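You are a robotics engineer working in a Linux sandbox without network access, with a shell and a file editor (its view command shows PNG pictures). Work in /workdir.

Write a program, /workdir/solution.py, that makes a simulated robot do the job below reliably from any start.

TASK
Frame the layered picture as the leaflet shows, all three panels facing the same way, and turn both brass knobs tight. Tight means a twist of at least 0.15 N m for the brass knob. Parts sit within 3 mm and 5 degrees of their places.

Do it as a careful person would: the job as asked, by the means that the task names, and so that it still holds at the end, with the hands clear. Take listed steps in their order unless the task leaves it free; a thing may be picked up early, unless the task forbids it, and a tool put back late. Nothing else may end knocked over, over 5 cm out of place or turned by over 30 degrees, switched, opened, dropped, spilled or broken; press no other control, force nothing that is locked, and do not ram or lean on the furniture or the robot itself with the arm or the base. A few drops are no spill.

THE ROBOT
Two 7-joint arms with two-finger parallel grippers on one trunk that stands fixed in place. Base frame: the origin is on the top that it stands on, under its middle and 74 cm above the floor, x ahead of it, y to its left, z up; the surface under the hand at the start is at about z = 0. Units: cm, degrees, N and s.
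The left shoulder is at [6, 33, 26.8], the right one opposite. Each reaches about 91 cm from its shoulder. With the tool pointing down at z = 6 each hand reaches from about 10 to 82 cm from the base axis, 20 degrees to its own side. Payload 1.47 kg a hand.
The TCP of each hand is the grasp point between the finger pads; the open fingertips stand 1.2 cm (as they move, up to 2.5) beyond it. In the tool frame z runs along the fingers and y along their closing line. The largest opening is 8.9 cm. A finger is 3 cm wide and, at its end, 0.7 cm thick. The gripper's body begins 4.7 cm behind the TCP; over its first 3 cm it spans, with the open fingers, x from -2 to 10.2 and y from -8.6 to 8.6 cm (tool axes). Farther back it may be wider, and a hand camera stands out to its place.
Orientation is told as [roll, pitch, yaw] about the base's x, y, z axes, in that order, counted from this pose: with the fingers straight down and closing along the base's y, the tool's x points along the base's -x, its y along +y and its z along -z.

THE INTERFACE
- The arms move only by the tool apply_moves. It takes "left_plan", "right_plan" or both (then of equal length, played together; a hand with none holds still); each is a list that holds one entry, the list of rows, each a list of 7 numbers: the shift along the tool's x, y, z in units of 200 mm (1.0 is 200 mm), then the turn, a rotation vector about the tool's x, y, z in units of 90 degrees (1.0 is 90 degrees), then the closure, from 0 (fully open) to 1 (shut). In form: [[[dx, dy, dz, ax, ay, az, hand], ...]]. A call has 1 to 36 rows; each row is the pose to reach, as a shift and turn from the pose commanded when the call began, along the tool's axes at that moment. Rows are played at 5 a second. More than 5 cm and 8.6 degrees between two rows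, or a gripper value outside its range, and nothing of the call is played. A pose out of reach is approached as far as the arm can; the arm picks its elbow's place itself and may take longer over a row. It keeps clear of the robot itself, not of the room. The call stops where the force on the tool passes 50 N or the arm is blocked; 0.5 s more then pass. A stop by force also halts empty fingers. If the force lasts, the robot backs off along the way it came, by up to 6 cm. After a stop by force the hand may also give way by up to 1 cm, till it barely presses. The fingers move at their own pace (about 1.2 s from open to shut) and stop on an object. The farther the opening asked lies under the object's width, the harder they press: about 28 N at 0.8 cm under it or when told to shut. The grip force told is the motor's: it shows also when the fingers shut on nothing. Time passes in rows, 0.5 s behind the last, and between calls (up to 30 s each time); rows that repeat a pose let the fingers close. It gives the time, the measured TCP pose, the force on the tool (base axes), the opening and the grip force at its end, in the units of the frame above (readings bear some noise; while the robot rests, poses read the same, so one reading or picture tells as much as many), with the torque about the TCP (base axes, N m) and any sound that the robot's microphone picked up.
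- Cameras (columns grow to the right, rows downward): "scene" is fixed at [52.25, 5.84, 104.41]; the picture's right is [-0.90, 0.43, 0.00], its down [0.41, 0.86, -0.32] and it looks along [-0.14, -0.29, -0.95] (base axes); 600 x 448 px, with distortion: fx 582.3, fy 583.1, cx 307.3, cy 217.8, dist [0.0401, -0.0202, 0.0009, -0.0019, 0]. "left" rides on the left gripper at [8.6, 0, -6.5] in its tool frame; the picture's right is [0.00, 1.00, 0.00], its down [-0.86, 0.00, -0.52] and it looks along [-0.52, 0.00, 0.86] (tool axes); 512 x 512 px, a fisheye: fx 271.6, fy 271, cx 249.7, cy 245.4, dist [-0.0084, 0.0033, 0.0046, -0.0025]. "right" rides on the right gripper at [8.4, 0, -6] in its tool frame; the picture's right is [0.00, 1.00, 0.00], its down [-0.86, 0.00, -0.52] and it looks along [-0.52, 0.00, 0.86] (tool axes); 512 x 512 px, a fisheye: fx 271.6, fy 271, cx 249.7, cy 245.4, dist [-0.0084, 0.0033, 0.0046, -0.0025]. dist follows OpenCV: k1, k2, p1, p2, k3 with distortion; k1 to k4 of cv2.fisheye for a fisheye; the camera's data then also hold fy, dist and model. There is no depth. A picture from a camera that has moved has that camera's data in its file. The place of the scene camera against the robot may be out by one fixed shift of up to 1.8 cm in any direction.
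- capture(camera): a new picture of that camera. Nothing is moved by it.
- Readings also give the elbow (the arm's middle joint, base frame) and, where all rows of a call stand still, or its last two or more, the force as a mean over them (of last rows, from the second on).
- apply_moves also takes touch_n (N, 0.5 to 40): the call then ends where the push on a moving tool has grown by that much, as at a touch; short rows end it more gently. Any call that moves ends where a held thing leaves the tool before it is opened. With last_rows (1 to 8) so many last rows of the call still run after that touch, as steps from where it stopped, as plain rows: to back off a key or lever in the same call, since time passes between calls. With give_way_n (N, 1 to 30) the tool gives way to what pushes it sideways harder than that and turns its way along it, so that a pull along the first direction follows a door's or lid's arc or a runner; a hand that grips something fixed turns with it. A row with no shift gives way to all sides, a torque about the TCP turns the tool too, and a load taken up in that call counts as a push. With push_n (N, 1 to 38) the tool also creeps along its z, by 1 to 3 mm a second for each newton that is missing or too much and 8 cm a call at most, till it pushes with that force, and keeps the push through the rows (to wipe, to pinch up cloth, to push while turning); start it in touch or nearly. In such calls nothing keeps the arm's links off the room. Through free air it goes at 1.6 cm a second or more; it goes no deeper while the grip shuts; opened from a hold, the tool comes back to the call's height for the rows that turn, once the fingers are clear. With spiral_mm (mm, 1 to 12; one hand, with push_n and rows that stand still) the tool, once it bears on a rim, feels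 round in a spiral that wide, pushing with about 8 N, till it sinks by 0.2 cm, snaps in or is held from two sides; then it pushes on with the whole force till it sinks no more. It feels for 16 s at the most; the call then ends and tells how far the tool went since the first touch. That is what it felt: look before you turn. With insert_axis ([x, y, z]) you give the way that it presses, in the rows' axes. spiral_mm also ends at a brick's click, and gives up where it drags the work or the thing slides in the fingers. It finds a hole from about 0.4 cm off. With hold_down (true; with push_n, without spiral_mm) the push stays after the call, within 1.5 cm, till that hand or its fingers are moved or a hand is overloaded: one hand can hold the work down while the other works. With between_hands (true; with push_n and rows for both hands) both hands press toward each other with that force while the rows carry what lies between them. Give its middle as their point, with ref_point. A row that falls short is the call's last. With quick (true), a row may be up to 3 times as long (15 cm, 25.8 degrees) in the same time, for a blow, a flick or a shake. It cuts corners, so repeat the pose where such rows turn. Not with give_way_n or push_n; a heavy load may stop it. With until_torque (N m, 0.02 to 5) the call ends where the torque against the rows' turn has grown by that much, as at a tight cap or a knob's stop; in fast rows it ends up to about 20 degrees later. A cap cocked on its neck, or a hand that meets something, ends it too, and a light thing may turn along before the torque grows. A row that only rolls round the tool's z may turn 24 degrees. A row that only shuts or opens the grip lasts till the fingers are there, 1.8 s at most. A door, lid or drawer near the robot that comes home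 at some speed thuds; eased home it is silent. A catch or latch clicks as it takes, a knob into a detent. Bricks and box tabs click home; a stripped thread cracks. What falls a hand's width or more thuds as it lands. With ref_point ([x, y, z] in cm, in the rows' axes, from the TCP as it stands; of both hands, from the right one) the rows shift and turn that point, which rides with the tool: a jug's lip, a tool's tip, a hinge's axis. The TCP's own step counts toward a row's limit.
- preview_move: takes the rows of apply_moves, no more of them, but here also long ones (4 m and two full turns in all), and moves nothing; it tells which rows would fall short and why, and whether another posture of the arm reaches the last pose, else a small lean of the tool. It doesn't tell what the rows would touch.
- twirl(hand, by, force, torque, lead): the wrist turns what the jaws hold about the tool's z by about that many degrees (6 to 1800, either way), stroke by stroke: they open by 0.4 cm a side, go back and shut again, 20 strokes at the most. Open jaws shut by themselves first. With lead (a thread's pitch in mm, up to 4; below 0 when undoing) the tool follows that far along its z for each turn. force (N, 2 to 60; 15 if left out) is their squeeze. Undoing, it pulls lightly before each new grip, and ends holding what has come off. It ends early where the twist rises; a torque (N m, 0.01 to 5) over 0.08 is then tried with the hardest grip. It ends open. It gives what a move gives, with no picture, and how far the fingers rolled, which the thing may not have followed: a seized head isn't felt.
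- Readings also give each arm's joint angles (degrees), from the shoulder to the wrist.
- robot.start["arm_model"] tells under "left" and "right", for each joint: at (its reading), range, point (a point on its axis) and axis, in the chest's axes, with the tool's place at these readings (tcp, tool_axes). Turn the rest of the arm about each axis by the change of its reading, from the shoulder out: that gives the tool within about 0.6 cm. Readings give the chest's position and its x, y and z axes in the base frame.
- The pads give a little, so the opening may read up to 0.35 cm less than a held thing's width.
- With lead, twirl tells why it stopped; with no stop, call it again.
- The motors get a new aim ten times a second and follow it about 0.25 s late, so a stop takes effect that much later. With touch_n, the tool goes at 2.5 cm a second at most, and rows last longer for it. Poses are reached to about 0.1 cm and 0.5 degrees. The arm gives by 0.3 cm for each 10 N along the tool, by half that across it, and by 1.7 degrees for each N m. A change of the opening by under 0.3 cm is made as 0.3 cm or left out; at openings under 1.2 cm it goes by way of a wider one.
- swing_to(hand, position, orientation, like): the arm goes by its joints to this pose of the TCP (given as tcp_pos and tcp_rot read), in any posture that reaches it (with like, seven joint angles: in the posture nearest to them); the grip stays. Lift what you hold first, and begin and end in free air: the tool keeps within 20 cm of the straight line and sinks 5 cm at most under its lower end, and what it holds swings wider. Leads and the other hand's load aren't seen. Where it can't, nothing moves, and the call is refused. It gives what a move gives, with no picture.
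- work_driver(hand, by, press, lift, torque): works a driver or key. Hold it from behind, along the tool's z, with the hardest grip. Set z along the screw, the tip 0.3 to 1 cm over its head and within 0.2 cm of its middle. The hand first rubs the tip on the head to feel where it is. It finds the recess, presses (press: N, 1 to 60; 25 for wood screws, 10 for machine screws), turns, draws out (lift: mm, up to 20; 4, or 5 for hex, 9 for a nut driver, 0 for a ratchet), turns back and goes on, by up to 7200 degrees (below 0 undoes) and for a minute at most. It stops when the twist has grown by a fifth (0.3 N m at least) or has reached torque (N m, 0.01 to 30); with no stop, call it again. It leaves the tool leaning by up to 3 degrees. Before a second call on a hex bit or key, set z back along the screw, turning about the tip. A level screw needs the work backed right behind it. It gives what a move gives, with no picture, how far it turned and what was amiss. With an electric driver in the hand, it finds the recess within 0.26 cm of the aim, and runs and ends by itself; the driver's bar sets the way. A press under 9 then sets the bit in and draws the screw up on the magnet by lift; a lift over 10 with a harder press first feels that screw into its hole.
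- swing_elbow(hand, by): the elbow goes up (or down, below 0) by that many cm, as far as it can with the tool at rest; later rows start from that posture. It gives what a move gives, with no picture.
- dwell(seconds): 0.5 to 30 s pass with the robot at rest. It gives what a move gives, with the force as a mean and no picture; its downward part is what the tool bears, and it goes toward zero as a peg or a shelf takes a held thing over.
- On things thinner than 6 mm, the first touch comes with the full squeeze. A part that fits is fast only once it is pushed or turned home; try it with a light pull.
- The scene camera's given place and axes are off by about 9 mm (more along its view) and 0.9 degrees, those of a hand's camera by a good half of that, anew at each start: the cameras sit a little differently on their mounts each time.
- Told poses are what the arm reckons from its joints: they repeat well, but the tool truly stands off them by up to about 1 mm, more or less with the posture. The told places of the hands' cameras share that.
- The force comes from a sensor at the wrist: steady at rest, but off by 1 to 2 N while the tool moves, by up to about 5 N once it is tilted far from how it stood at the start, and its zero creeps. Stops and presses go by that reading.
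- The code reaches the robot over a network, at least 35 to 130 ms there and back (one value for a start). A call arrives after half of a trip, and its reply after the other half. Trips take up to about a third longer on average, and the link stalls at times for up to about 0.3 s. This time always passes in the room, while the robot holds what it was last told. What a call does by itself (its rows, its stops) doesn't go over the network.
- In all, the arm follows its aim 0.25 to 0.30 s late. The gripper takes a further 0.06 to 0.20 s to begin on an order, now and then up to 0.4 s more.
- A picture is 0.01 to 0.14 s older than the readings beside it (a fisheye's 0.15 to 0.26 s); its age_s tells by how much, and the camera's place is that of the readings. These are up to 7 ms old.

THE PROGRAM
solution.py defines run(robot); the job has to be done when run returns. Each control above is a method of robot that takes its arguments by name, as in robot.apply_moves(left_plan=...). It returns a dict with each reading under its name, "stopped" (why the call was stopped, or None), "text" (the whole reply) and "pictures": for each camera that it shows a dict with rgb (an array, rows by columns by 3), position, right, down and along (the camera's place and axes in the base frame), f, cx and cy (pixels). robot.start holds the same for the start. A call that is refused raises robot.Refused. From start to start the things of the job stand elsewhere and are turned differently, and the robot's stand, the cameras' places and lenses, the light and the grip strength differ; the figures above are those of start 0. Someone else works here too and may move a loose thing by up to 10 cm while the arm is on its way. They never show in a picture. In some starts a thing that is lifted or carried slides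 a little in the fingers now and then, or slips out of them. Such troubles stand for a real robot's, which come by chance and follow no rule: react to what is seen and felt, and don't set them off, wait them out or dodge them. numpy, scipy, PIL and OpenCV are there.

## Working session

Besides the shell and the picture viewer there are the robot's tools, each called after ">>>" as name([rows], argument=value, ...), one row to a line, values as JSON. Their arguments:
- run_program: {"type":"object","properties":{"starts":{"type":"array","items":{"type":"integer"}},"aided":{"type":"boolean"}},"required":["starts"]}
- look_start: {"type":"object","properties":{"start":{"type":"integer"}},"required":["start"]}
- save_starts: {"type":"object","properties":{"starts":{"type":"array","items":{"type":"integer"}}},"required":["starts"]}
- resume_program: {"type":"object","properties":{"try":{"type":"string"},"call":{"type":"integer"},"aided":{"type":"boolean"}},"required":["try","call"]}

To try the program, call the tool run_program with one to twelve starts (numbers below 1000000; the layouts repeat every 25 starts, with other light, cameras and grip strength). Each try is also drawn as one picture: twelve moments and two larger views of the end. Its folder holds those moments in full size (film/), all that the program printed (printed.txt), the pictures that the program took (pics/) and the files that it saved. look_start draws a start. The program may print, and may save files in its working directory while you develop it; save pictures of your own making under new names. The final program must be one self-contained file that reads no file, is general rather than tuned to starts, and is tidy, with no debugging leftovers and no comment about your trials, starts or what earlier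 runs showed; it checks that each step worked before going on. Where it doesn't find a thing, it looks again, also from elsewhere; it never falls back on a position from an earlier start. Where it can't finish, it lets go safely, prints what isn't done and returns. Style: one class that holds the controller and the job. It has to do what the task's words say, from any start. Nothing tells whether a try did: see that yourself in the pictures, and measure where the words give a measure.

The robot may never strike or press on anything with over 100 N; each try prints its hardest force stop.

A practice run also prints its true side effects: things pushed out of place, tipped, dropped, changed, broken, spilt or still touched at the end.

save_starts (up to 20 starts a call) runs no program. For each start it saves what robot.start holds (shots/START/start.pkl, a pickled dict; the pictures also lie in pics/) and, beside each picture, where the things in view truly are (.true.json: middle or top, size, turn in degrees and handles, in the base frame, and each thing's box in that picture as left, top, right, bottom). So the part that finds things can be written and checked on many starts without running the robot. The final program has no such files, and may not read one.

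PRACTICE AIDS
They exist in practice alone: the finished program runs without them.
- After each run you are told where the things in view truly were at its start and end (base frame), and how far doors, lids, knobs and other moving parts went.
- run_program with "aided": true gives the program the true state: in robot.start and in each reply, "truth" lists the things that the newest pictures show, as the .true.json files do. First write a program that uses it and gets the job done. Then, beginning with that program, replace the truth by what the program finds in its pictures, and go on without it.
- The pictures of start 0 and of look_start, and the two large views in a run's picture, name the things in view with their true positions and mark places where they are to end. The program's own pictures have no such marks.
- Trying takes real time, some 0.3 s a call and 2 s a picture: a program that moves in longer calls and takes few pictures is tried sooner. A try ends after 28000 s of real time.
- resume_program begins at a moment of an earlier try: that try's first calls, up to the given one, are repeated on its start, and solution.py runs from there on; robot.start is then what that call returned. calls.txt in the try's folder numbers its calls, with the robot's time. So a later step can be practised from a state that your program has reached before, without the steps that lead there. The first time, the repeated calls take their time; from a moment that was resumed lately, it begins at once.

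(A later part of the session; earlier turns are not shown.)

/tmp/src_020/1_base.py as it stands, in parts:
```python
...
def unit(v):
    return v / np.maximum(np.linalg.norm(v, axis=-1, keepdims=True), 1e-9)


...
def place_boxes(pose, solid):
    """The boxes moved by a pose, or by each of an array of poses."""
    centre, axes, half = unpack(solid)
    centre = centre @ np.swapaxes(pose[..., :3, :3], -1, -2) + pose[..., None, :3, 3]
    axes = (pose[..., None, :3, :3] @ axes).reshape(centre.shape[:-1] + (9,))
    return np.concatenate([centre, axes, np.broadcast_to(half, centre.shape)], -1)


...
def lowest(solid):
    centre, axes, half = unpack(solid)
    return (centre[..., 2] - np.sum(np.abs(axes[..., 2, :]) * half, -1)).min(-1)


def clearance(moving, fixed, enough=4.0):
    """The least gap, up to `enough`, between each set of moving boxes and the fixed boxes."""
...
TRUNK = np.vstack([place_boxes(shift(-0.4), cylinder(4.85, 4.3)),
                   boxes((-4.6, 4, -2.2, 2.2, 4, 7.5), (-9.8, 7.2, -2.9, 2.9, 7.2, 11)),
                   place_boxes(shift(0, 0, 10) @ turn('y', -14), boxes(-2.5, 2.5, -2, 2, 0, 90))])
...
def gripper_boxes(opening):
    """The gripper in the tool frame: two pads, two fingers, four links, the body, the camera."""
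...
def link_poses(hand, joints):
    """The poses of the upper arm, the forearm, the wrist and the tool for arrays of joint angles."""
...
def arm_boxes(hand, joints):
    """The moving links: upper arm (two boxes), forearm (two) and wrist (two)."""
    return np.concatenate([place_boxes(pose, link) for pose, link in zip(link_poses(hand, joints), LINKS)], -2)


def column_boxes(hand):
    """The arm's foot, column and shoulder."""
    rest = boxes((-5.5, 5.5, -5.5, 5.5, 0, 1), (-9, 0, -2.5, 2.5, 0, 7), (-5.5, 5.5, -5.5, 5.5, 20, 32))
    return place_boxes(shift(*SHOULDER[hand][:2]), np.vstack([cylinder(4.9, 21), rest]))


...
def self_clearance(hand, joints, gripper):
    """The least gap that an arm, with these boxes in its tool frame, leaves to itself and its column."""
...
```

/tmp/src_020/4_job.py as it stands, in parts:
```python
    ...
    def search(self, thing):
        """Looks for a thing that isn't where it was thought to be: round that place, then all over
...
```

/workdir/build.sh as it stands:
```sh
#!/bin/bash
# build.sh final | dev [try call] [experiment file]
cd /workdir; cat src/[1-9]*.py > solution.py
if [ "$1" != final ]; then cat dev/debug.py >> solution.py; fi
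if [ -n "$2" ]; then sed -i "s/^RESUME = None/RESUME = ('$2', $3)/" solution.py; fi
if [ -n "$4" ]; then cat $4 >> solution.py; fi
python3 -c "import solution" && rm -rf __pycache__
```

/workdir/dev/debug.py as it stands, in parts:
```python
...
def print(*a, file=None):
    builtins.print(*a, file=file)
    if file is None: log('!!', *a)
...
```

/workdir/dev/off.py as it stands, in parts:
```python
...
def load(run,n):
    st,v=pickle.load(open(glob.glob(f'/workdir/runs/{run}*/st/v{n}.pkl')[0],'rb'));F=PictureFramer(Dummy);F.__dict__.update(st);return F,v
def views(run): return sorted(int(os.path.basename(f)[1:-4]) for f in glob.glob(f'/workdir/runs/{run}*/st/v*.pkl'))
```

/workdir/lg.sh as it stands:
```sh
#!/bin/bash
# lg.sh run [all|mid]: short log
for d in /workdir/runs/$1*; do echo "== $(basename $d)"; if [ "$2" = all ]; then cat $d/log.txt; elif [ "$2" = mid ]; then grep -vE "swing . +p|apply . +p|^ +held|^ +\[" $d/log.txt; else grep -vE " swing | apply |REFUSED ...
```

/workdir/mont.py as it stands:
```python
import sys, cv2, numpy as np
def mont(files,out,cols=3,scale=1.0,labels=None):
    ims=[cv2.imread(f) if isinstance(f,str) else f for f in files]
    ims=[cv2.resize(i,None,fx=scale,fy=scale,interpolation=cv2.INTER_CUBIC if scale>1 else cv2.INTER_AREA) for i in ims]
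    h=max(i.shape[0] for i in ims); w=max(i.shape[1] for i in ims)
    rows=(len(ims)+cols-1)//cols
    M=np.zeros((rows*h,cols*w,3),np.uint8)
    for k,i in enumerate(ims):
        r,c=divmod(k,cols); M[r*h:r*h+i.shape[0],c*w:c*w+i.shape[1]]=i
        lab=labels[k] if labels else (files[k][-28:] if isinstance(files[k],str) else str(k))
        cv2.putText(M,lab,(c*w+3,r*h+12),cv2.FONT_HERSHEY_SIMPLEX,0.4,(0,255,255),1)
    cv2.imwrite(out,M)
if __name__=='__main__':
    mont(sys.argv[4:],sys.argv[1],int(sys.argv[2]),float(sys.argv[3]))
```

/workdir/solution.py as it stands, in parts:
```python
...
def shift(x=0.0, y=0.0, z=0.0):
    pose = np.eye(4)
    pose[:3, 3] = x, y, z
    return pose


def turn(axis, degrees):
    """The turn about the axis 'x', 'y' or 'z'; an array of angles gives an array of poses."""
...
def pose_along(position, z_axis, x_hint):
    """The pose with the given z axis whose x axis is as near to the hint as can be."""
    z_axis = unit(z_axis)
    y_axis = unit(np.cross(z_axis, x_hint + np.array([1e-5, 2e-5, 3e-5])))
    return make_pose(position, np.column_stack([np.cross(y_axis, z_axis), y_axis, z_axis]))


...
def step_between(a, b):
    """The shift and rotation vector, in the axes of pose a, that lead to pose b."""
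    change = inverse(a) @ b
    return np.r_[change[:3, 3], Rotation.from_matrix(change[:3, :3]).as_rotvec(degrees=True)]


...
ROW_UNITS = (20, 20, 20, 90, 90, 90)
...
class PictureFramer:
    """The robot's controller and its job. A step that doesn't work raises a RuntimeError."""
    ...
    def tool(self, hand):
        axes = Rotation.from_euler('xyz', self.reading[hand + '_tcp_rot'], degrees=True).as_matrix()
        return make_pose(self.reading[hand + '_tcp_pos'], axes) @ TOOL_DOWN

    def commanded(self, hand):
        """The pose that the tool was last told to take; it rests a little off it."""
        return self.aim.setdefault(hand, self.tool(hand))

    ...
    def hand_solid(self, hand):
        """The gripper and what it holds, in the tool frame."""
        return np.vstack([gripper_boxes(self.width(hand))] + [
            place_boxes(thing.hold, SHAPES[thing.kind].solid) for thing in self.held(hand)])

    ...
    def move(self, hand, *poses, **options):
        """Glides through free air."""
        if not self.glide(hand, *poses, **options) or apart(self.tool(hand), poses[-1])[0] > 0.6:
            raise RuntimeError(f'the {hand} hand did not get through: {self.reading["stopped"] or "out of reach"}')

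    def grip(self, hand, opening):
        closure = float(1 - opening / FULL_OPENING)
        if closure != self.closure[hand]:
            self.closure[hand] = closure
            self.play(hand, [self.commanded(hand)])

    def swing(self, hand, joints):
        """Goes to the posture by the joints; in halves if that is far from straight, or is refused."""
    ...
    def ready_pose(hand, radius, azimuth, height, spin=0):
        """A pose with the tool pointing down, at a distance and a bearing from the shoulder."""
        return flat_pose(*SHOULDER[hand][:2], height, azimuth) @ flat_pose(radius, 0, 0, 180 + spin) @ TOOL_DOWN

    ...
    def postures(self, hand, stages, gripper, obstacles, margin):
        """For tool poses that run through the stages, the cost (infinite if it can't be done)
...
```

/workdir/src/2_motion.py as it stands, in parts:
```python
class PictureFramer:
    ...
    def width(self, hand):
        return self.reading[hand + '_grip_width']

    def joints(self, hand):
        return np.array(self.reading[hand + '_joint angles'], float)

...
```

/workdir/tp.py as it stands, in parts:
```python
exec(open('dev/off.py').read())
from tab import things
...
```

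```bash
cd /workdir && ./lg.sh 020_start220 | head -75; ./lg.sh 020_start220 all | grep -A40 "INSTALL knob" | cut -c1-260
```

```text
== 020_start220
#29 INSTALL post t35
 calibrated right [8.66 .4 -6.47] err[.04 .05 0] tilt .0/0
 #48 examine post m0.76 lead29.9 [16.51 -2.41 3.68] err[.01 -.01 .08] tilt 90.2/90
 #48 pick post right cost2.7 lean0 [69. -17. 2. 154. 1. 43. -168.] grasp [-1.43 0 6.] [1. 0 0]
 #53 ref post m0.72 seen70 [0 -.07 -.03 -.03 0 0] err[-.03 .05 .08] tilt 90.2/90
 #58 put post final=True cost2.5 lean90 [-34. 43. -1. 99. 43. 120 -156.]
 #62 ref post m0.75 seen62 [.05 .06 -.93 .2 -.58 .2] err[.07 -.05 -.07] tilt .6/1
!! Trying again: the post has slid in the fingers.
 #62 put post final=True cost2.0 lean89 [-33. 42. -2. 100 43. 120 -156.]
 #65 ref post m0.73 seen62 [.01 0 -.02 .04 0 .03] err[.08 -.04 -.02] tilt .1/0
 #65 ref plinth m0.89 seen29 [-.11 -.01 0 0 0 .02] err[.09 -.05 0] tilt .0/0
 #68 ref post m0.77 seen62 [0 0 0 -.02 0 .01] err[.1 -.08 -.09] tilt .1/0
 #68 ref plinth m0.80 seen17 [0 0 0 0 0 0] err[.09 -.05 0] tilt .0/0
 #82 examine post m0.85 lead14.4 [42.07 -35.98 9.59] err[.07 .02 -.01] tilt .1/0
#82 INSTALL post t132
 #88 examine post m0.80 lead14.5 [9.1 -7.1 8.34] err[0 .1 .04] tilt .1/0
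 #88 pick post right cost0.3 lean15 [97. -29. -6. 149. -12. 73. 150] grasp [.41 0 11.3] [-.26 0 -.97]
 #92 ref post m0.70 seen40 [.07 .06 0 0 0 .02] err[-.08 .12 .04] tilt .1/0
 #97 put post final=True cost0.2 lean15 [20 -25. -2. 146. 16. 60 -100]
 #100 ref post m0.65 seen43 [0 -.02 -.03 -.29 .05 .13] err[.16 -.1 .01] tilt .4/0
 #100 ref plinth m0.72 seen63 [-.04 .04 0 0 0 .04] err[.06 .04 0] tilt .0/0
 #103 ref post m0.79 seen43 [.01 0 .01 -.04 -.09 0] err[.16 0 0] tilt .4/0
 #103 ref plinth m0.84 seen62 [0 .03 0 0 0 -.08] err[.03 .02 0] tilt .0/0
 #116 examine post m0.83 lead14.8 [35.7 -18.11 9.6] err[.1 -.01 0] tilt .1/0
#116 INSTALL meadow t187
 #125 examine meadow m0.72 lead0.2 [62.92 -40.84 3.46] err[.02 -.04 -.24] tilt .2/0
 #125 pick meadow right cost3.2 lean8 [-2. 26. -1. 102. -7. 58. -137.] grasp [3.75 0 4.24] [0 0 -1.]
 #130 ref rack m0.68 seen256 [-.03 -.05 .01 0 0 -.15] err[.08 -.01 .02] tilt .0/0
 #135 put meadow final=True cost1.5 lean0 [-5. -29. 7. 141. 4. 67. 71.]
 #139 ref meadow m0.62 seen51 [-.08 -.01 0 .09 .02 -.06] err[.03 .05 -.2] tilt .2/0
 #139 ref plinth m0.77 seen78 [.05 -.03 0 0 .01 -.06] err[.07 .07 0] tilt .0/0
 #142 ref meadow m0.64 seen51 [-.01 .01 0 .05 .02 -.03] err[-.02 .04 -.24] tilt .2/0
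 #142 ref plinth m0.79 seen82 [.01 .02 0 -.01 .01 -.04] err[.05 .07 .01] tilt .0/0
 #156 examine meadow m0.75 lead0.0 [37.66 -27.65 5.33] err[.06 -.05 -.17] tilt .2/0
#156 INSTALL hills t255
 #163 examine hills m0.73 lead19.1 [66.49 -36.9 5.16] err[.09 0 -.24] tilt .1/0
 #163 pick hills right cost0.9 lean0 [3. 36. -12. 80 8. 65. 33.] grasp [-3. 0 8.34] [0 0 -1.]
 #166 ref rack m0.70 seen226 [0 .08 0 0 -.01 -.22] err[-.01 -.02 .02] tilt .0/0
 #171 put hills final=True cost1.3 lean0 [10 -29. 5. 135. 2. 74. -96.]
 #175 ref hills m0.68 seen50 [.07 .02 0 0 .04 .1] err[.09 -.08 -.27] tilt .3/0
 #175 ref plinth m0.73 seen108 [.02 .06 0 .01 0 -.06] err[.04 .04 .01] tilt .0/0
 #178 ref hills m0.68 seen54 [-1. .03 0 .05 -.01 .03] err[-.14 .8 .1] tilt .3/3
!! Trying again: the hills has slid in the fingers.
 #178 level_out
 #183 ref hills m0.67 seen56 [1.13 .09 0 .11 .01 -.11] err[.1 -.03 -.25] tilt .2/0
 #184 put hills final=True cost0.9 lean0 [8. -29. 6. 134. 3. 75. -97.]
 #187 ref hills m0.63 seen56 [-.01 .01 0 .07 .01 .02] err[.16 -.02 -.25] tilt .2/0
 #187 ref plinth m0.75 seen100 [0 -.04 0 0 0 .03] err[.09 .05 .01] tilt .0/0
 #190 ref hills m0.60 seen56 [.01 .01 0 .04 -.01 -.01] err[.14 -.06 -.25] tilt .3/0
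 #190 ref plinth m0.72 seen106 [-.02 .03 0 0 0 .05] err[.07 .03 .01] tilt .0/0
 #208 examine hills m0.77 lead0.0 [38.86 -26.89 7.02] err[.06 .11 -.18] tilt .4/0
#208 INSTALL sky t344
 #214 examine sky m0.72 lead59.3 [59.15 -45.06 7.21] err[.05 -.16 .01] tilt 4.0/4
 #214 pick sky right cost0.3 lean10 [-11. 25. -5. 88. 7. 76. 25.] grasp [-1. 0 12.14] [.17 0 -.98]
 #217 ref rack m0.64 seen117 [.07 -.03 0 -.01 -.01 -.03] err[.04 -.02 .02] tilt .0/0
 #222 put sky final=True cost0.4 lean10 [29. -27. -8. 127. -14. 80 -85.]
 #227 ref sky m0.70 seen62 [.02 .02 0 .06 .04 -.22] err[.14 .02 .02] tilt .2/0
 #227 ref plinth m0.63 seen130 [.03 -.03 0 0 0 -.08] err[.08 .07 .01] tilt .0/0
 #230 ref sky m0.71 seen62 [-.01 0 0 .03 .04 -.03] err[.09 -.06 .02] tilt .2/0
 #230 ref plinth m0.65 seen144 [0 0 0 0 0 .03] err[.08 .07 .01] tilt .0/0
 #244 examine sky m0.75 lead0.0 [40.22 -26.62 9.11] err[.12 -.02 .11] tilt .0/0
#244 INSTALL rail t406
 #251 examine rail m0.92 lead0.0 [29.88 6.81 1.61] err[.08 .11 .01] tilt .5/0
 #251 pick rail right cost0.8 lean0 [55. 10 5. 127. -1. 43. -73.] grasp [0 0 1.83] [0 0 -1.]
 #255 ref rail m0.90 seen83 [-.05 -.01 .01 0 0 .01] err[.12 .08 .01] tilt .5/0
 #260 put rail final=True cost0.0 lean0 [9. -27. 1. 139. 1. 69. 80]
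 #264 ref rail m0.64 seen73 [0 .01 .06 -.05 0 -.04] err[.06 .06 0] tilt .4/1
 #264 ref plinth m0.00 seen0 [0 0 0 0 0 0] err[.14 -.02 .03] tilt .0/0
 #267 ref rail m0.73 seen73 [0 0 0 -.1 .01 -.01] err[.03 0 .14] tilt .4/1
 #267 ref plinth m0.00 seen0 [0 0 0 0 0 0] err[.14 -.02 .03] tilt .0/0
 #280 examine rail m0.78 lead0.0 [38.94 -27.08 16.12] err[.04 .02 .02] tilt .1/0
#280 INSTALL knob t458
!! Trying again: no free way was found for the right arm.
!! Trying again: the right hand did not get through: out of reach.
#280 INSTALL knob t458
 #280 swing_to REFUSED it found no way there; nothing moved [81. 17. 9. 120 -4. 43. 152.] [7. 17. 9.]
 #281 t460 swing r p[27.56 7.2 16.34] F[-.4 .2 .6] w6.03 
 #281 swing_to REFUSED it found no way there; nothing moved [81. 17. 9. 120 -4. 43. 152.] [7. 17. 9.]
 #282 t462 swing r p[17.62 13.58 12.84] F[-.6 .1 .3] w6.03 
 #282 swing_to REFUSED it found no way there; nothing moved [81. 17. 9. 120 -4. 43. 152.] [7. 17. 9.]
 #282 swing_to REFUSED it found no way there; nothing moved [73. 14. 11. 121. -6. 47. 147.] [12. 16. 11.]
 #283 t464 apply r p[17.71 13.54 22.86] F[-.4 .1 .4] w6.03 
 #283 swing_to REFUSED it found no way there; nothing moved [81. 17. 9. 120 -4. 43. 152.] [7. 17. 9.]
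 #283 swing_to REFUSED it found no way there; nothing moved [72. 10 12. 116. -5. 54. 146.] [12. 16. 16.]
 #284 t467 swing r p[38.22 -2.54 7.88] F[-.5 -.3 .5] w6.03 
 #284 swing_to REFUSED it found no way there; nothing moved [81. 17. 9. 120 -4. 43. 152.] [7. 17. 9.]
 #285 t469 swing r p[24.73 10.27 7.85] F[-.4 .2 .5] w6.03 
 #285 swing_to REFUSED it found no way there; nothing moved [81. 17. 9. 120 -4. 43. 152.] [7. 17. 9.]
 #286 t470 swing r p[16.13 14.56 8.36] F[-.7 0 .5] w6.03 
 #286 swing_to REFUSED it found no way there; nothing moved [81. 17. 9. 120 -4. 43. 152.] [7. 17. 9.]
 #287 t472 swing r p[20.03 15.13 17.09] F[-.5 .4 .5] w6.03 
 #287 swing_to REFUSED it found no way there; nothing moved [81. 17. 9. 120 -4. 43. 152.] [7. 17. 9.]
 #287 swing_to REFUSED it found no way there; nothing moved [72. 9. 10 126. -5. 38. 157.] [13. 17. 13.]
 #288 t474 apply r p[20 15.22 22.13] F[-.5 .3 .4] w6.03 
 #289 t476 swing r p[38.91 -2.2 7.14] F[-.5 -.1 .4] w6.03 
 #289 swing_to REFUSED it found no way there; nothing moved [81. 17. 9. 120 -4. 43. 152.] [7. 17. 9.]
 #290 t477 swing r p[24.88 10.69 7.78] F[-.8 -.1 .8] w6.03 
 #290 swing_to REFUSED it found no way there; nothing moved [81. 17. 9. 120 -4. 43. 152.] [7. 17. 9.]
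 #291 t479 swing r p[16.21 14.86 8.29] F[-.5 0 .7] w6.03 
 #291 swing_to REFUSED it found no way there; nothing moved [81. 17. 9. 120 -4. 43. 152.] [7. 17. 9.]
!! Trying again: no free way was found for the right arm.
 #291 swing_to REFUSED it found no way there; nothing moved [81. 17. 9. 120 -4. 43. 152.] [7. 17. 9.]
 #292 t481 apply r p[16.22 14.83 18.31] F[-.2 .1 .4] w6.03 
 #292 swing_to REFUSED it found no way there; nothing moved [81. 17. 9. 120 -4. 43. 152.] [7. 17. 9.]
 #292 swing_to REFUSED it found no way there; nothing moved [79. 12. 6. 118. -4. 51. 152.] [12. 17. 14.]
 #293 t484 swing r p[20.17 14.84 21.59] F[-.5 .5 .6] w6.03 
 #293 swing_to REFUSED it found no way there; nothing moved [81. 17. 9. 120 -4. 43. 152.] [7. 17. 9.]
 #293 swing_to REFUSED it found no way there; nothing moved [71. 6. 12. 124. -5. 41. 157.] [14. 17. 16.]
 #294 t485 swing r p[22.05 14.23 23.39] F[-.5 .6 .3] w6.03 
 #294 swing_to REFUSED it found no way there; nothing moved [81. 17. 9. 120 -4. 43. 152.] [7. 17. 9.]
 #295 t487 swing r p[14.59 17.03 16.63] F[-.3 .3 .5] w6.03 
 #295 swing_to REFUSED it found no way there; nothing moved [81. 17. 9. 120 -4. 43. 152.] [7. 17. 9.]
 #295 swing_to REFUSED it found no way there; nothing moved [69. 10 17. 124. -5. 40 156.] [11. 18. 13.]
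 #295 swing_to REFUSED it found no way there; nothing moved [62. 7. 21. 126. -5. 38. 158.] [13. 17. 15.]
 #296 t489 apply r p[14.54 17.02 17.97] F[-.6 .5 .7] w6.03 right hand out of reach, approached as far as the arm can=row 1 (row 1: the arm would meet the other arm; short by 1.2 cm and .0 degrees)
```

```bash
cd /workdir && python3 - <<'E'
exec(open('dev/off.py').read())
def rep(F,q,w,name):
    q=np.array([q],float);h='right';g=gripper_boxes(w);T=link_poses(h,q)[3]
    S=np.concatenate([arm_boxes(h,q),place_boxes(T,g)],1)[0]
    s=name+str(T[0,:3,3].round())
    for k,o in dict(ocol=column_boxes('left'),oarm=arm_boxes('left',F.joints('left')),own=column_boxes(h),trunk=TRUNK).items():
        c=clearance(S[2*(k=='own'):,None],o,15);s+=f' {k} {c.min():.1f}@{c.argmin()+2*(k=="own")}'
    print(s,'self',self_clearance(h,q,g),'low',lowest(S).round(1),'x',T[0,:3,0].round(1))
F,v=load('020_start220',280);print(F.joints('left'))
for q in ([81,17,9,120,-4,43,152],[73,14,11,121,-6,47,147],[72,10,12,116,-5,54,146],[72,9,10,126,-5,38,157],[71,6,12,124,-5,41,157],[62,7,21,126,-5,38,158]): rep(F,q,6,'ref')
for n in views('020_start206')[-7:]:
    F,v=load('020_start206',n);rep(F,F.joints('right'),F.width('right'),'ok ')
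for q in ([134,3,34,161,144,-59,-12],[140,17,31,162,135,-53,5]): rep(F,q,6,'ref')
E
./lg.sh 020_start220 all | grep -A70 "INSTALL knob" | tail -12 | cut -c1-260
```

```text
[-28.7 -36.   -0.7 120.4  -0.6  95.6   0.8]
ref[ 6. 17.  9.] ocol 4.3@16 oarm 1.6@5 own 15.0@2 trunk 3.4@4 self [4.] low 6.9 x [ 0.5 -0.9 -0. ]
ref[12. 15. 11.] ocol 5.9@16 oarm 4.7@5 own 15.0@2 trunk 7.5@4 self [4.] low 8.3 x [ 0.5 -0.9  0. ]
ref[12. 17. 16.] ocol 4.8@16 oarm 4.3@16 own 15.0@2 trunk 8.8@4 self [3.99] low 14.2 x [ 0.5 -0.9  0. ]
ref[13. 17. 13.] ocol 6.1@16 oarm 6.4@16 own 15.0@2 trunk 8.3@4 self [4.] low 10.2 x [ 0.3 -0.9 -0.1]
ref[13. 17. 16.] ocol 5.3@16 oarm 5.3@16 own 15.0@2 trunk 8.4@4 self [4.] low 13.6 x [ 0.3 -0.9 -0.1]
ref[13. 17. 15.] ocol 5.7@16 oarm 5.7@16 own 15.0@2 trunk 8.2@4 self [4.] low 12.2 x [ 0.3 -0.9 -0.1]
ok [ 33. -24.  12.] ocol 15.0@0 oarm 15.0@0 own 11.0@2 trunk 15.0@0 self [3.52] low 10.7 x [ 0.5 -0.8 -0.3]
ok [ 13. -12.  11.] ocol 15.0@0 oarm 15.0@0 own 8.6@4 trunk 3.8@11 self [3.86] low 9.1 x [ 0.8  0.5 -0.3]
ok [ 12. -12.  11.] ocol 15.0@0 oarm 15.0@0 own 8.8@4 trunk 3.7@10 self [3.74] low 9.1 x [-0.8 -0.5  0.3]
ok [ 22. -15.   9.] ocol 15.0@0 oarm 15.0@0 own 9.4@3 trunk 10.1@18 self [4.] low 6.1 x [-0.9  0.   0.3]
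ok [ 18. -10.  14.] ocol 15.0@0 oarm 15.0@0 own 8.8@4 trunk 4.7@18 self [3.34] low 11.2 x [-0.8  0.5 -0.3]
ok [ 16. -17.   9.] ocol 15.0@0 oarm 15.0@0 own 7.1@3 trunk 8.7@13 self [4.] low 6.5 x [ 0.5  0.8 -0.3]
ok [ -4. -20.  19.] ocol 15.0@0 oarm 15.0@0 own 4.8@16 trunk 4.5@18 self [3.82] low 16.9 x [ 0.   0.9 -0.3]
ref[  3. -18.  13.] ocol 15.0@0 oarm 15.0@0 own 1.5@12 trunk 10.3@9 self [1.52] low 10.5 x [0.6 0.4 0.7]
ref[  3. -18.   8.] ocol 15.0@0 oarm 15.0@0 own 2.1@15 trunk 7.8@9 self [2.06] low 5.3 x [0.6 0.4 0.7]
 #299 swing_to REFUSED it found no way there; nothing moved [62. 6. 21. 125. -4. 40 157.] [12. 17. 16.]
 #300 t496 apply r p[14.52 16.99 18.25] F[-.7 .4 .4] w6.03 right hand out of reach, approached as far as the arm can=row 1 (row 1: the arm would meet the other arm; short by 3.3 cm and .0 degrees)
!! Trying again: the right hand did not get through: out of reach.
 #300 swing_to REFUSED it found no way there; nothing moved [81. 17. 9. 120 -4. 43. 152.] [7. 17. 9.]
 #300 swing_to REFUSED it found no way there; nothing moved [68. 10 17. 123. -4. 41. 155.] [10 18. 14.]
 #300 swing_to REFUSED it found no way there; nothing moved [62. 6. 21. 125. -4. 40 157.] [12. 17. 16.]
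 #301 t497 apply r p[14.52 16.99 18.25] F[-.6 .3 .4] w6.03 right hand out of reach, approached as far as the arm can=row 1 (row 1: the arm would meet the other arm; short by 3.3 cm and .0 degrees)
!! Trying again: the right hand did not get through: out of reach.
 #301 swing_to REFUSED it found no way there; nothing moved [81. 17. 9. 120 -4. 43. 152.] [7. 17. 9.]
 #301 swing_to REFUSED it found no way there; nothing moved [68. 10 17. 123. -4. 41. 155.] [10 18. 14.]
 #301 swing_to REFUSED it found no way there; nothing moved [62. 6. 21. 125. -4. 40 157.] [12. 17. 16.]
 #302 t499 apply r p[14.52 16.99 18.25] F[-.8 .4 .5] w6.03 right hand out of reach, approached as far as the arm can=row 1 (row 1: the arm would meet the other arm; short by 3.3 cm and .0 degrees)
```

```bash
cd /workdir && cat > dev/e4.py <<'E'
def run(robot):
    import pickle
    F=PictureFramer(robot);h='right'
    for g in ('left','right'): F.move(g,shift(z=42-F.tool(g)[2,3])@F.tool(g))
    for g,az in (('left',30),('right',20)):
        F.swing(g,F.postures(g,[F.ready_pose(g,28 if g=='left' else 36,az,40)[None]],F.hand_solid(g),TRUNK,0)[1][0])
    rng=np.random.default_rng(0);out=[]
    for w in (6,1.3):
      F.grip(h,w)
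      for k in range(150):
        name,c,az=[('own',(6,-33),rng.uniform(0,70)),('other',(6,33),rng.uniform(-70,-20)),('trunk',(0,0),rng.uniform(-30,50))][k%3]
        z=rng.uniform(3,22);d=turn('z',az)[:3,0]
        R=turn('z',az+rng.uniform(-50,50))@turn('y',rng.uniform(20,75)) if name=='own' else turn('z',rng.uniform(0,360))@turn('y',rng.uniform(0,40))
        R=pose_along((0,0,0),-R[:3,2],F.tool(h)[:3,0])@turn('z',rng.uniform(-150,100))
        path=[shift(*(np.r_[c,z]+d*r))@R for r in np.r_[28,np.linspace(24 if name=='other' else 19,2,35)]]
        rows=[(step_between(F.commanded(h),p)/ROW_UNITS).tolist()+[F.closure[h]] for p in path]
        r=robot.preview_move(right_plan=[rows]);out.append((name,w,path,r['text']))
        if k<3 and w==6: print(name,r['text'][:600])
    pickle.dump((out,F.reading),open('o.pkl','wb'))
E
./build.sh final; cat dev/e4.py >> solution.py
```

```text
(no output)
```

>>> run_program(starts=[0], aided=true)

```text
start 0: the program ran to its end; ended at 45 s after 306 calls; force stops 0; side effects: none; picture: runs/021_start0/film.png
truly, at the start (base frame, cm): picture plinth middle [35.4, -14.7, 1.4], turned -124.0 degrees; frame post middle [15.5, 3.6, 9.4], turned 129.0 degrees; frame post middle [12.0, -13.9, 8.3], turned 135.0 degrees; frame rail middle [27.0, 7.3, 1.6], turned 125.0 degrees; meadow panel middle [59.0, -37.1, 3.7], turned 115.0 degrees; hills panel middle [63.8, -34.9, 5.4], turned 115.0 degrees; sky panel middle [54.3, -39.3, 7.2], turned 115.0 degrees; brass knob middle [14.0, 11.7, 2.0], turned 13.0 degrees; brass knob middle [8.8, 8.5, 2.0], turned 171.0 degrees; leaflet middle [36.6, -56.1, 13.3], turned 135.0 degrees; panel rack middle [59.0, -37.1, 1.2], turned 115.0 degrees; moulding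 board middle [23.6, 4.6, 1.3], turned 129.0 degrees
truly, at the end (base frame, cm): picture plinth middle [35.4, -14.7, 1.4], turned -124.0 degrees; frame post middle [15.5, 3.6, 9.4], turned 129.0 degrees; frame post middle [12.0, -13.9, 8.3], turned 135.0 degrees; frame rail middle [27.0, 7.3, 1.6], turned 125.0 degrees; meadow panel middle [59.0, -37.1, 3.7], turned 115.0 degrees; hills panel middle [63.8, -34.9, 5.4], turned 115.0 degrees; sky panel middle [54.3, -39.3, 7.2], turned 115.0 degrees; brass knob middle [14.0, 11.7, 2.0], turned 13.0 degrees; brass knob middle [8.8, 8.5, 2.0], turned 171.0 degrees
own right hand would fall short: row 19, 20, 21, 22, 23, 24, 25, 26, 27, 28, 29, 30, 31, 32, 33, 34, 35, 36 (row 19: the arm would meet the robot's body; short by 0.6 cm and 0.0 degrees; no clear posture reaches the last pose from here)
other right hand would fall short: row 13, 14, 15, 16, 17, 18, 19, 20, 21, 22, 23, 24, 25, 26, 27, 28, 29, 30, 31, 32, 33, 34, 35, 36 (row 13: the arm would meet the other arm; short by 0.3 cm and 0.0 degrees; no clear posture reaches the last pose from here)
trunk right hand would fall short: row 2, 3, 4, 5, 6, 7, 8, 9, 10, 11, 12, 13, 14, 15, 16, 17, 18, 19, 20, 21, 22, 23, 24, 25, 26, 27, 28, 29, 30, 31, 32, 33, 34, 35, 36 (row 2: the arm would meet the other arm; short by 4.1 cm and 0.0 degrees; no clear posture reaches the last pose from here)
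```

```bash
cd /workdir && cat > t6.py <<'E'
exec(open('dev/off.py').read())
import re,collections
out,rd=pickle.load(open('runs/021_start0/o.pkl','rb'));F=PictureFramer(Dummy);F.reading=rd
C=collections.Counter();R=collections.defaultdict(list)
def seg(a,b,c,d):
    t=np.linspace(0,1,60)[:,None];D=np.linalg.norm((a+t*(b-a))[:,None]-(c+t*(d-c)),axis=2);i,j=np.unravel_index(D.argmin(),D.shape);return D.min(),i/59,j/59
for name,w,path,text in out:
    m=re.search(r'\(row (\d+): ([^;]*); short by ([\d.]+) cm and ([\d.]+)',text)
    if not m: C[name,'none']+=1;continue
    k,why,d=int(m[1]),m[2],float(m[3]);C[name,why,k>2]+=1
    if k<=2 or 'meet' not in why: continue
    T=shift(*(unit(path[1][:3,3]-path[-1][:3,3])*d))@path[k-1];R[name,why].append((w,T))
if __name__=='__main__':
  print(C)
  for (name,why),L in R.items():
    print(name,why)
    for w,T in L[:30]:
        S=place_boxes(T,gripper_boxes(w));o=dict(own=column_boxes('right'),other=column_boxes('left'),trunk=TRUNK)[name];c=clearance(S[:,None],o,15)
        b=np.array(dict(own=(6,-33,0),other=(6,33,0),trunk=(0,0,0))[name])
        print(f' w{w} c{c.min():.1f}@{c.argmin()} z{T[2,3]:.0f} ax%.1f,%.1f'%seg(T[:3,3],T[:3,3]-24.7*T[:3,2],b,b+26.8*Z)[:2],end=' |')
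    print()
E
python3 t6.py
```

```text
Counter({('own', "the arm would meet the robot's body", True): 100, ('trunk', "the arm would meet the robot's body", True): 88, ('other', 'the arm would meet the other arm', True): 75, ('other', "the arm would meet the robot's body", True): 11, ('other', 'the arm would meet the other arm', False): 10, ('trunk', 'the arm would meet the other arm', False): 9, ('trunk', 'none'): 3, ('other', 'the arm is stretched', True): 3, ('other', 'the arm is stretched', False): 1})
own the arm would meet the robot's body
 w6 c1.8@1 z3 ax11.1,0.0 | w6 c2.6@0 z15 ax10.2,0.0 | w6 c-0.7@1 z20 ax10.7,0.0 | w6 c3.1@7 z7 ax12.4,0.0 | w6 c-0.5@0 z21 ax10.0,0.0 | w6 c3.4@1 z4 ax12.1,0.0 | w6 c1.5@0 z8 ax10.4,0.0 | w6 c1.4@0 z3 ax11.7,0.0 | w6 c0.3@0 z22 ax10.9,0.0 | w6 c2.1@0 z13 ax9.9,0.0 | w6 c2.5@0 z17 ax11.5,0.0 | w6 c3.3@2 z5 ax12.6,0.0 | w6 c1.4@6 z11 ax12.1,0.0 | w6 c0.3@0 z19 ax8.4,0.0 | w6 c-1.6@0 z21 ax9.5,0.0 | w6 c3.2@1 z7 ax12.2,0.0 | w6 c2.0@0 z14 ax11.0,0.0 | w6 c1.3@1 z19 ax10.2,0.0 | w6 c2.5@6 z7 ax12.6,0.0 | w6 c2.9@6 z5 ax12.7,0.0 | w6 c2.9@0 z6 ax11.9,0.0 | w6 c2.2@1 z13 ax10.7,0.0 | w6 c0.9@7 z15 ax10.1,0.0 | w6 c2.7@0 z14 ax9.4,0.0 | w6 c0.7@1 z21 ax9.0,0.0 | w6 c0.0@0 z17 ax9.8,0.0 | w6 c-0.4@1 z20 ax10.0,0.0 | w6 c2.5@7 z10 ax11.7,0.0 | w6 c2.4@0 z12 ax10.4,0.0 | w6 c3.7@1 z5 ax12.4,0.0 |
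other the arm would meet the other arm
 w6 c2.5@12 z19 ax17.2,0.0 | w6 c1.6@12 z20 ax16.4,0.0 | w6 c2.5@10 z21 ax16.7,0.4 | w6 c7.4@10 z22 ax19.6,0.0 | w6 c5.6@9 z13 ax18.3,0.0 | w6 c4.4@12 z19 ax18.8,0.0 | w6 c3.4@9 z5 ax15.5,0.0 | w6 c3.1@12 z21 ax16.2,0.0 | w6 c3.6@10 z14 ax16.9,0.6 | w6 c2.2@12 z20 ax19.5,0.0 | w6 c2.4@10 z21 ax13.7,0.0 | w6 c1.8@7 z18 ax15.9,0.4 | w6 c1.9@8 z12 ax11.8,0.0 | w6 c4.1@8 z14 ax14.6,0.0 | w6 c4.1@9 z9 ax17.7,0.9 | w6 c3.9@10 z8 ax17.5,0.8 | w6 c4.6@9 z7 ax16.9,0.0 | w6 c5.0@8 z19 ax16.3,0.0 | w6 c2.7@4 z14 ax13.1,0.0 | w6 c1.3@7 z11 ax13.1,0.0 | w6 c6.6@7 z19 ax20.6,0.0 | w6 c4.8@9 z13 ax19.0,0.6 | w6 c4.0@7 z15 ax18.9,0.0 | w6 c3.2@10 z19 ax16.4,0.5 | w6 c3.8@10 z20 ax17.6,0.3 | w6 c6.9@12 z17 ax22.9,0.0 | w6 c6.5@12 z17 ax23.2,0.5 | w6 c6.5@10 z11 ax18.5,0.7 | w6 c6.3@10 z22 ax18.9,0.0 | w6 c5.5@10 z10 ax17.8,0.8 |
other the arm would meet the robot's body
 w6 c2.1@7 z10 ax13.4,0.0 | w6 c0.9@10 z8 ax10.4,0.0 | w6 c0.7@12 z4 ax14.0,0.0 | w6 c0.7@12 z6 ax10.9,0.0 | w6 c0.8@12 z5 ax12.0,0.0 | w6 c1.1@1 z3 ax13.1,0.0 | w1.3 c2.9@12 z5 ax17.2,0.6 | w1.3 c2.3@10 z4 ax10.5,0.0 | w1.3 c0.4@9 z7 ax9.7,0.0 | w1.3 c2.3@12 z5 ax16.2,0.0 | w1.3 c0.9@12 z8 ax14.7,0.0 |
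trunk the arm would meet the robot's body
 w6 c-2.3@12 z4 ax9.3,1.0 | w6 c-1.6@9 z17 ax3.2,0.5 | w6 c-3.9@3 z7 ax7.9,0.0 | w6 c-1.2@5 z21 ax3.7,0.3 | w6 c-1.2@8 z6 ax6.1,0.9 | w6 c-0.8@8 z4 ax8.7,0.3 | w6 c-1.5@8 z3 ax9.1,0.1 | w6 c-2.4@1 z10 ax7.3,0.0 | w6 c-1.9@1 z10 ax6.0,0.0 | w6 c-0.8@9 z13 ax4.1,0.0 | w6 c-1.5@8 z15 ax4.5,0.5 | w6 c-0.1@8 z6 ax7.0,0.8 | w6 c-1.6@7 z18 ax4.2,0.0 | w6 c-1.5@0 z8 ax5.4,0.0 | w6 c-0.1@1 z6 ax8.6,0.0 | w6 c-2.3@3 z8 ax5.4,0.6 | w6 c-2.4@5 z5 ax9.8,0.0 | w6 c-1.1@5 z14 ax5.5,0.0 | w6 c-2.1@11 z13 ax4.6,0.5 | w6 c-2.6@5 z6 ax9.3,0.0 | w6 c-0.7@1 z17 ax4.7,0.0 | w6 c-1.4@9 z16 ax4.4,0.4 | w6 c-3.0@5 z9 ax3.8,0.7 | w6 c-1.0@10 z13 ax3.4,0.0 | w6 c-0.0@10 z19 ax5.9,0.4 | w6 c-1.0@6 z12 ax7.2,0.6 | w6 c-1.2@10 z17 ax3.5,0.0 | w6 c-1.3@10 z17 ax3.6,0.4 | w6 c-1.6@9 z17 ax4.0,0.4 | w6 c-3.1@3 z9 ax5.2,0.5 |
```

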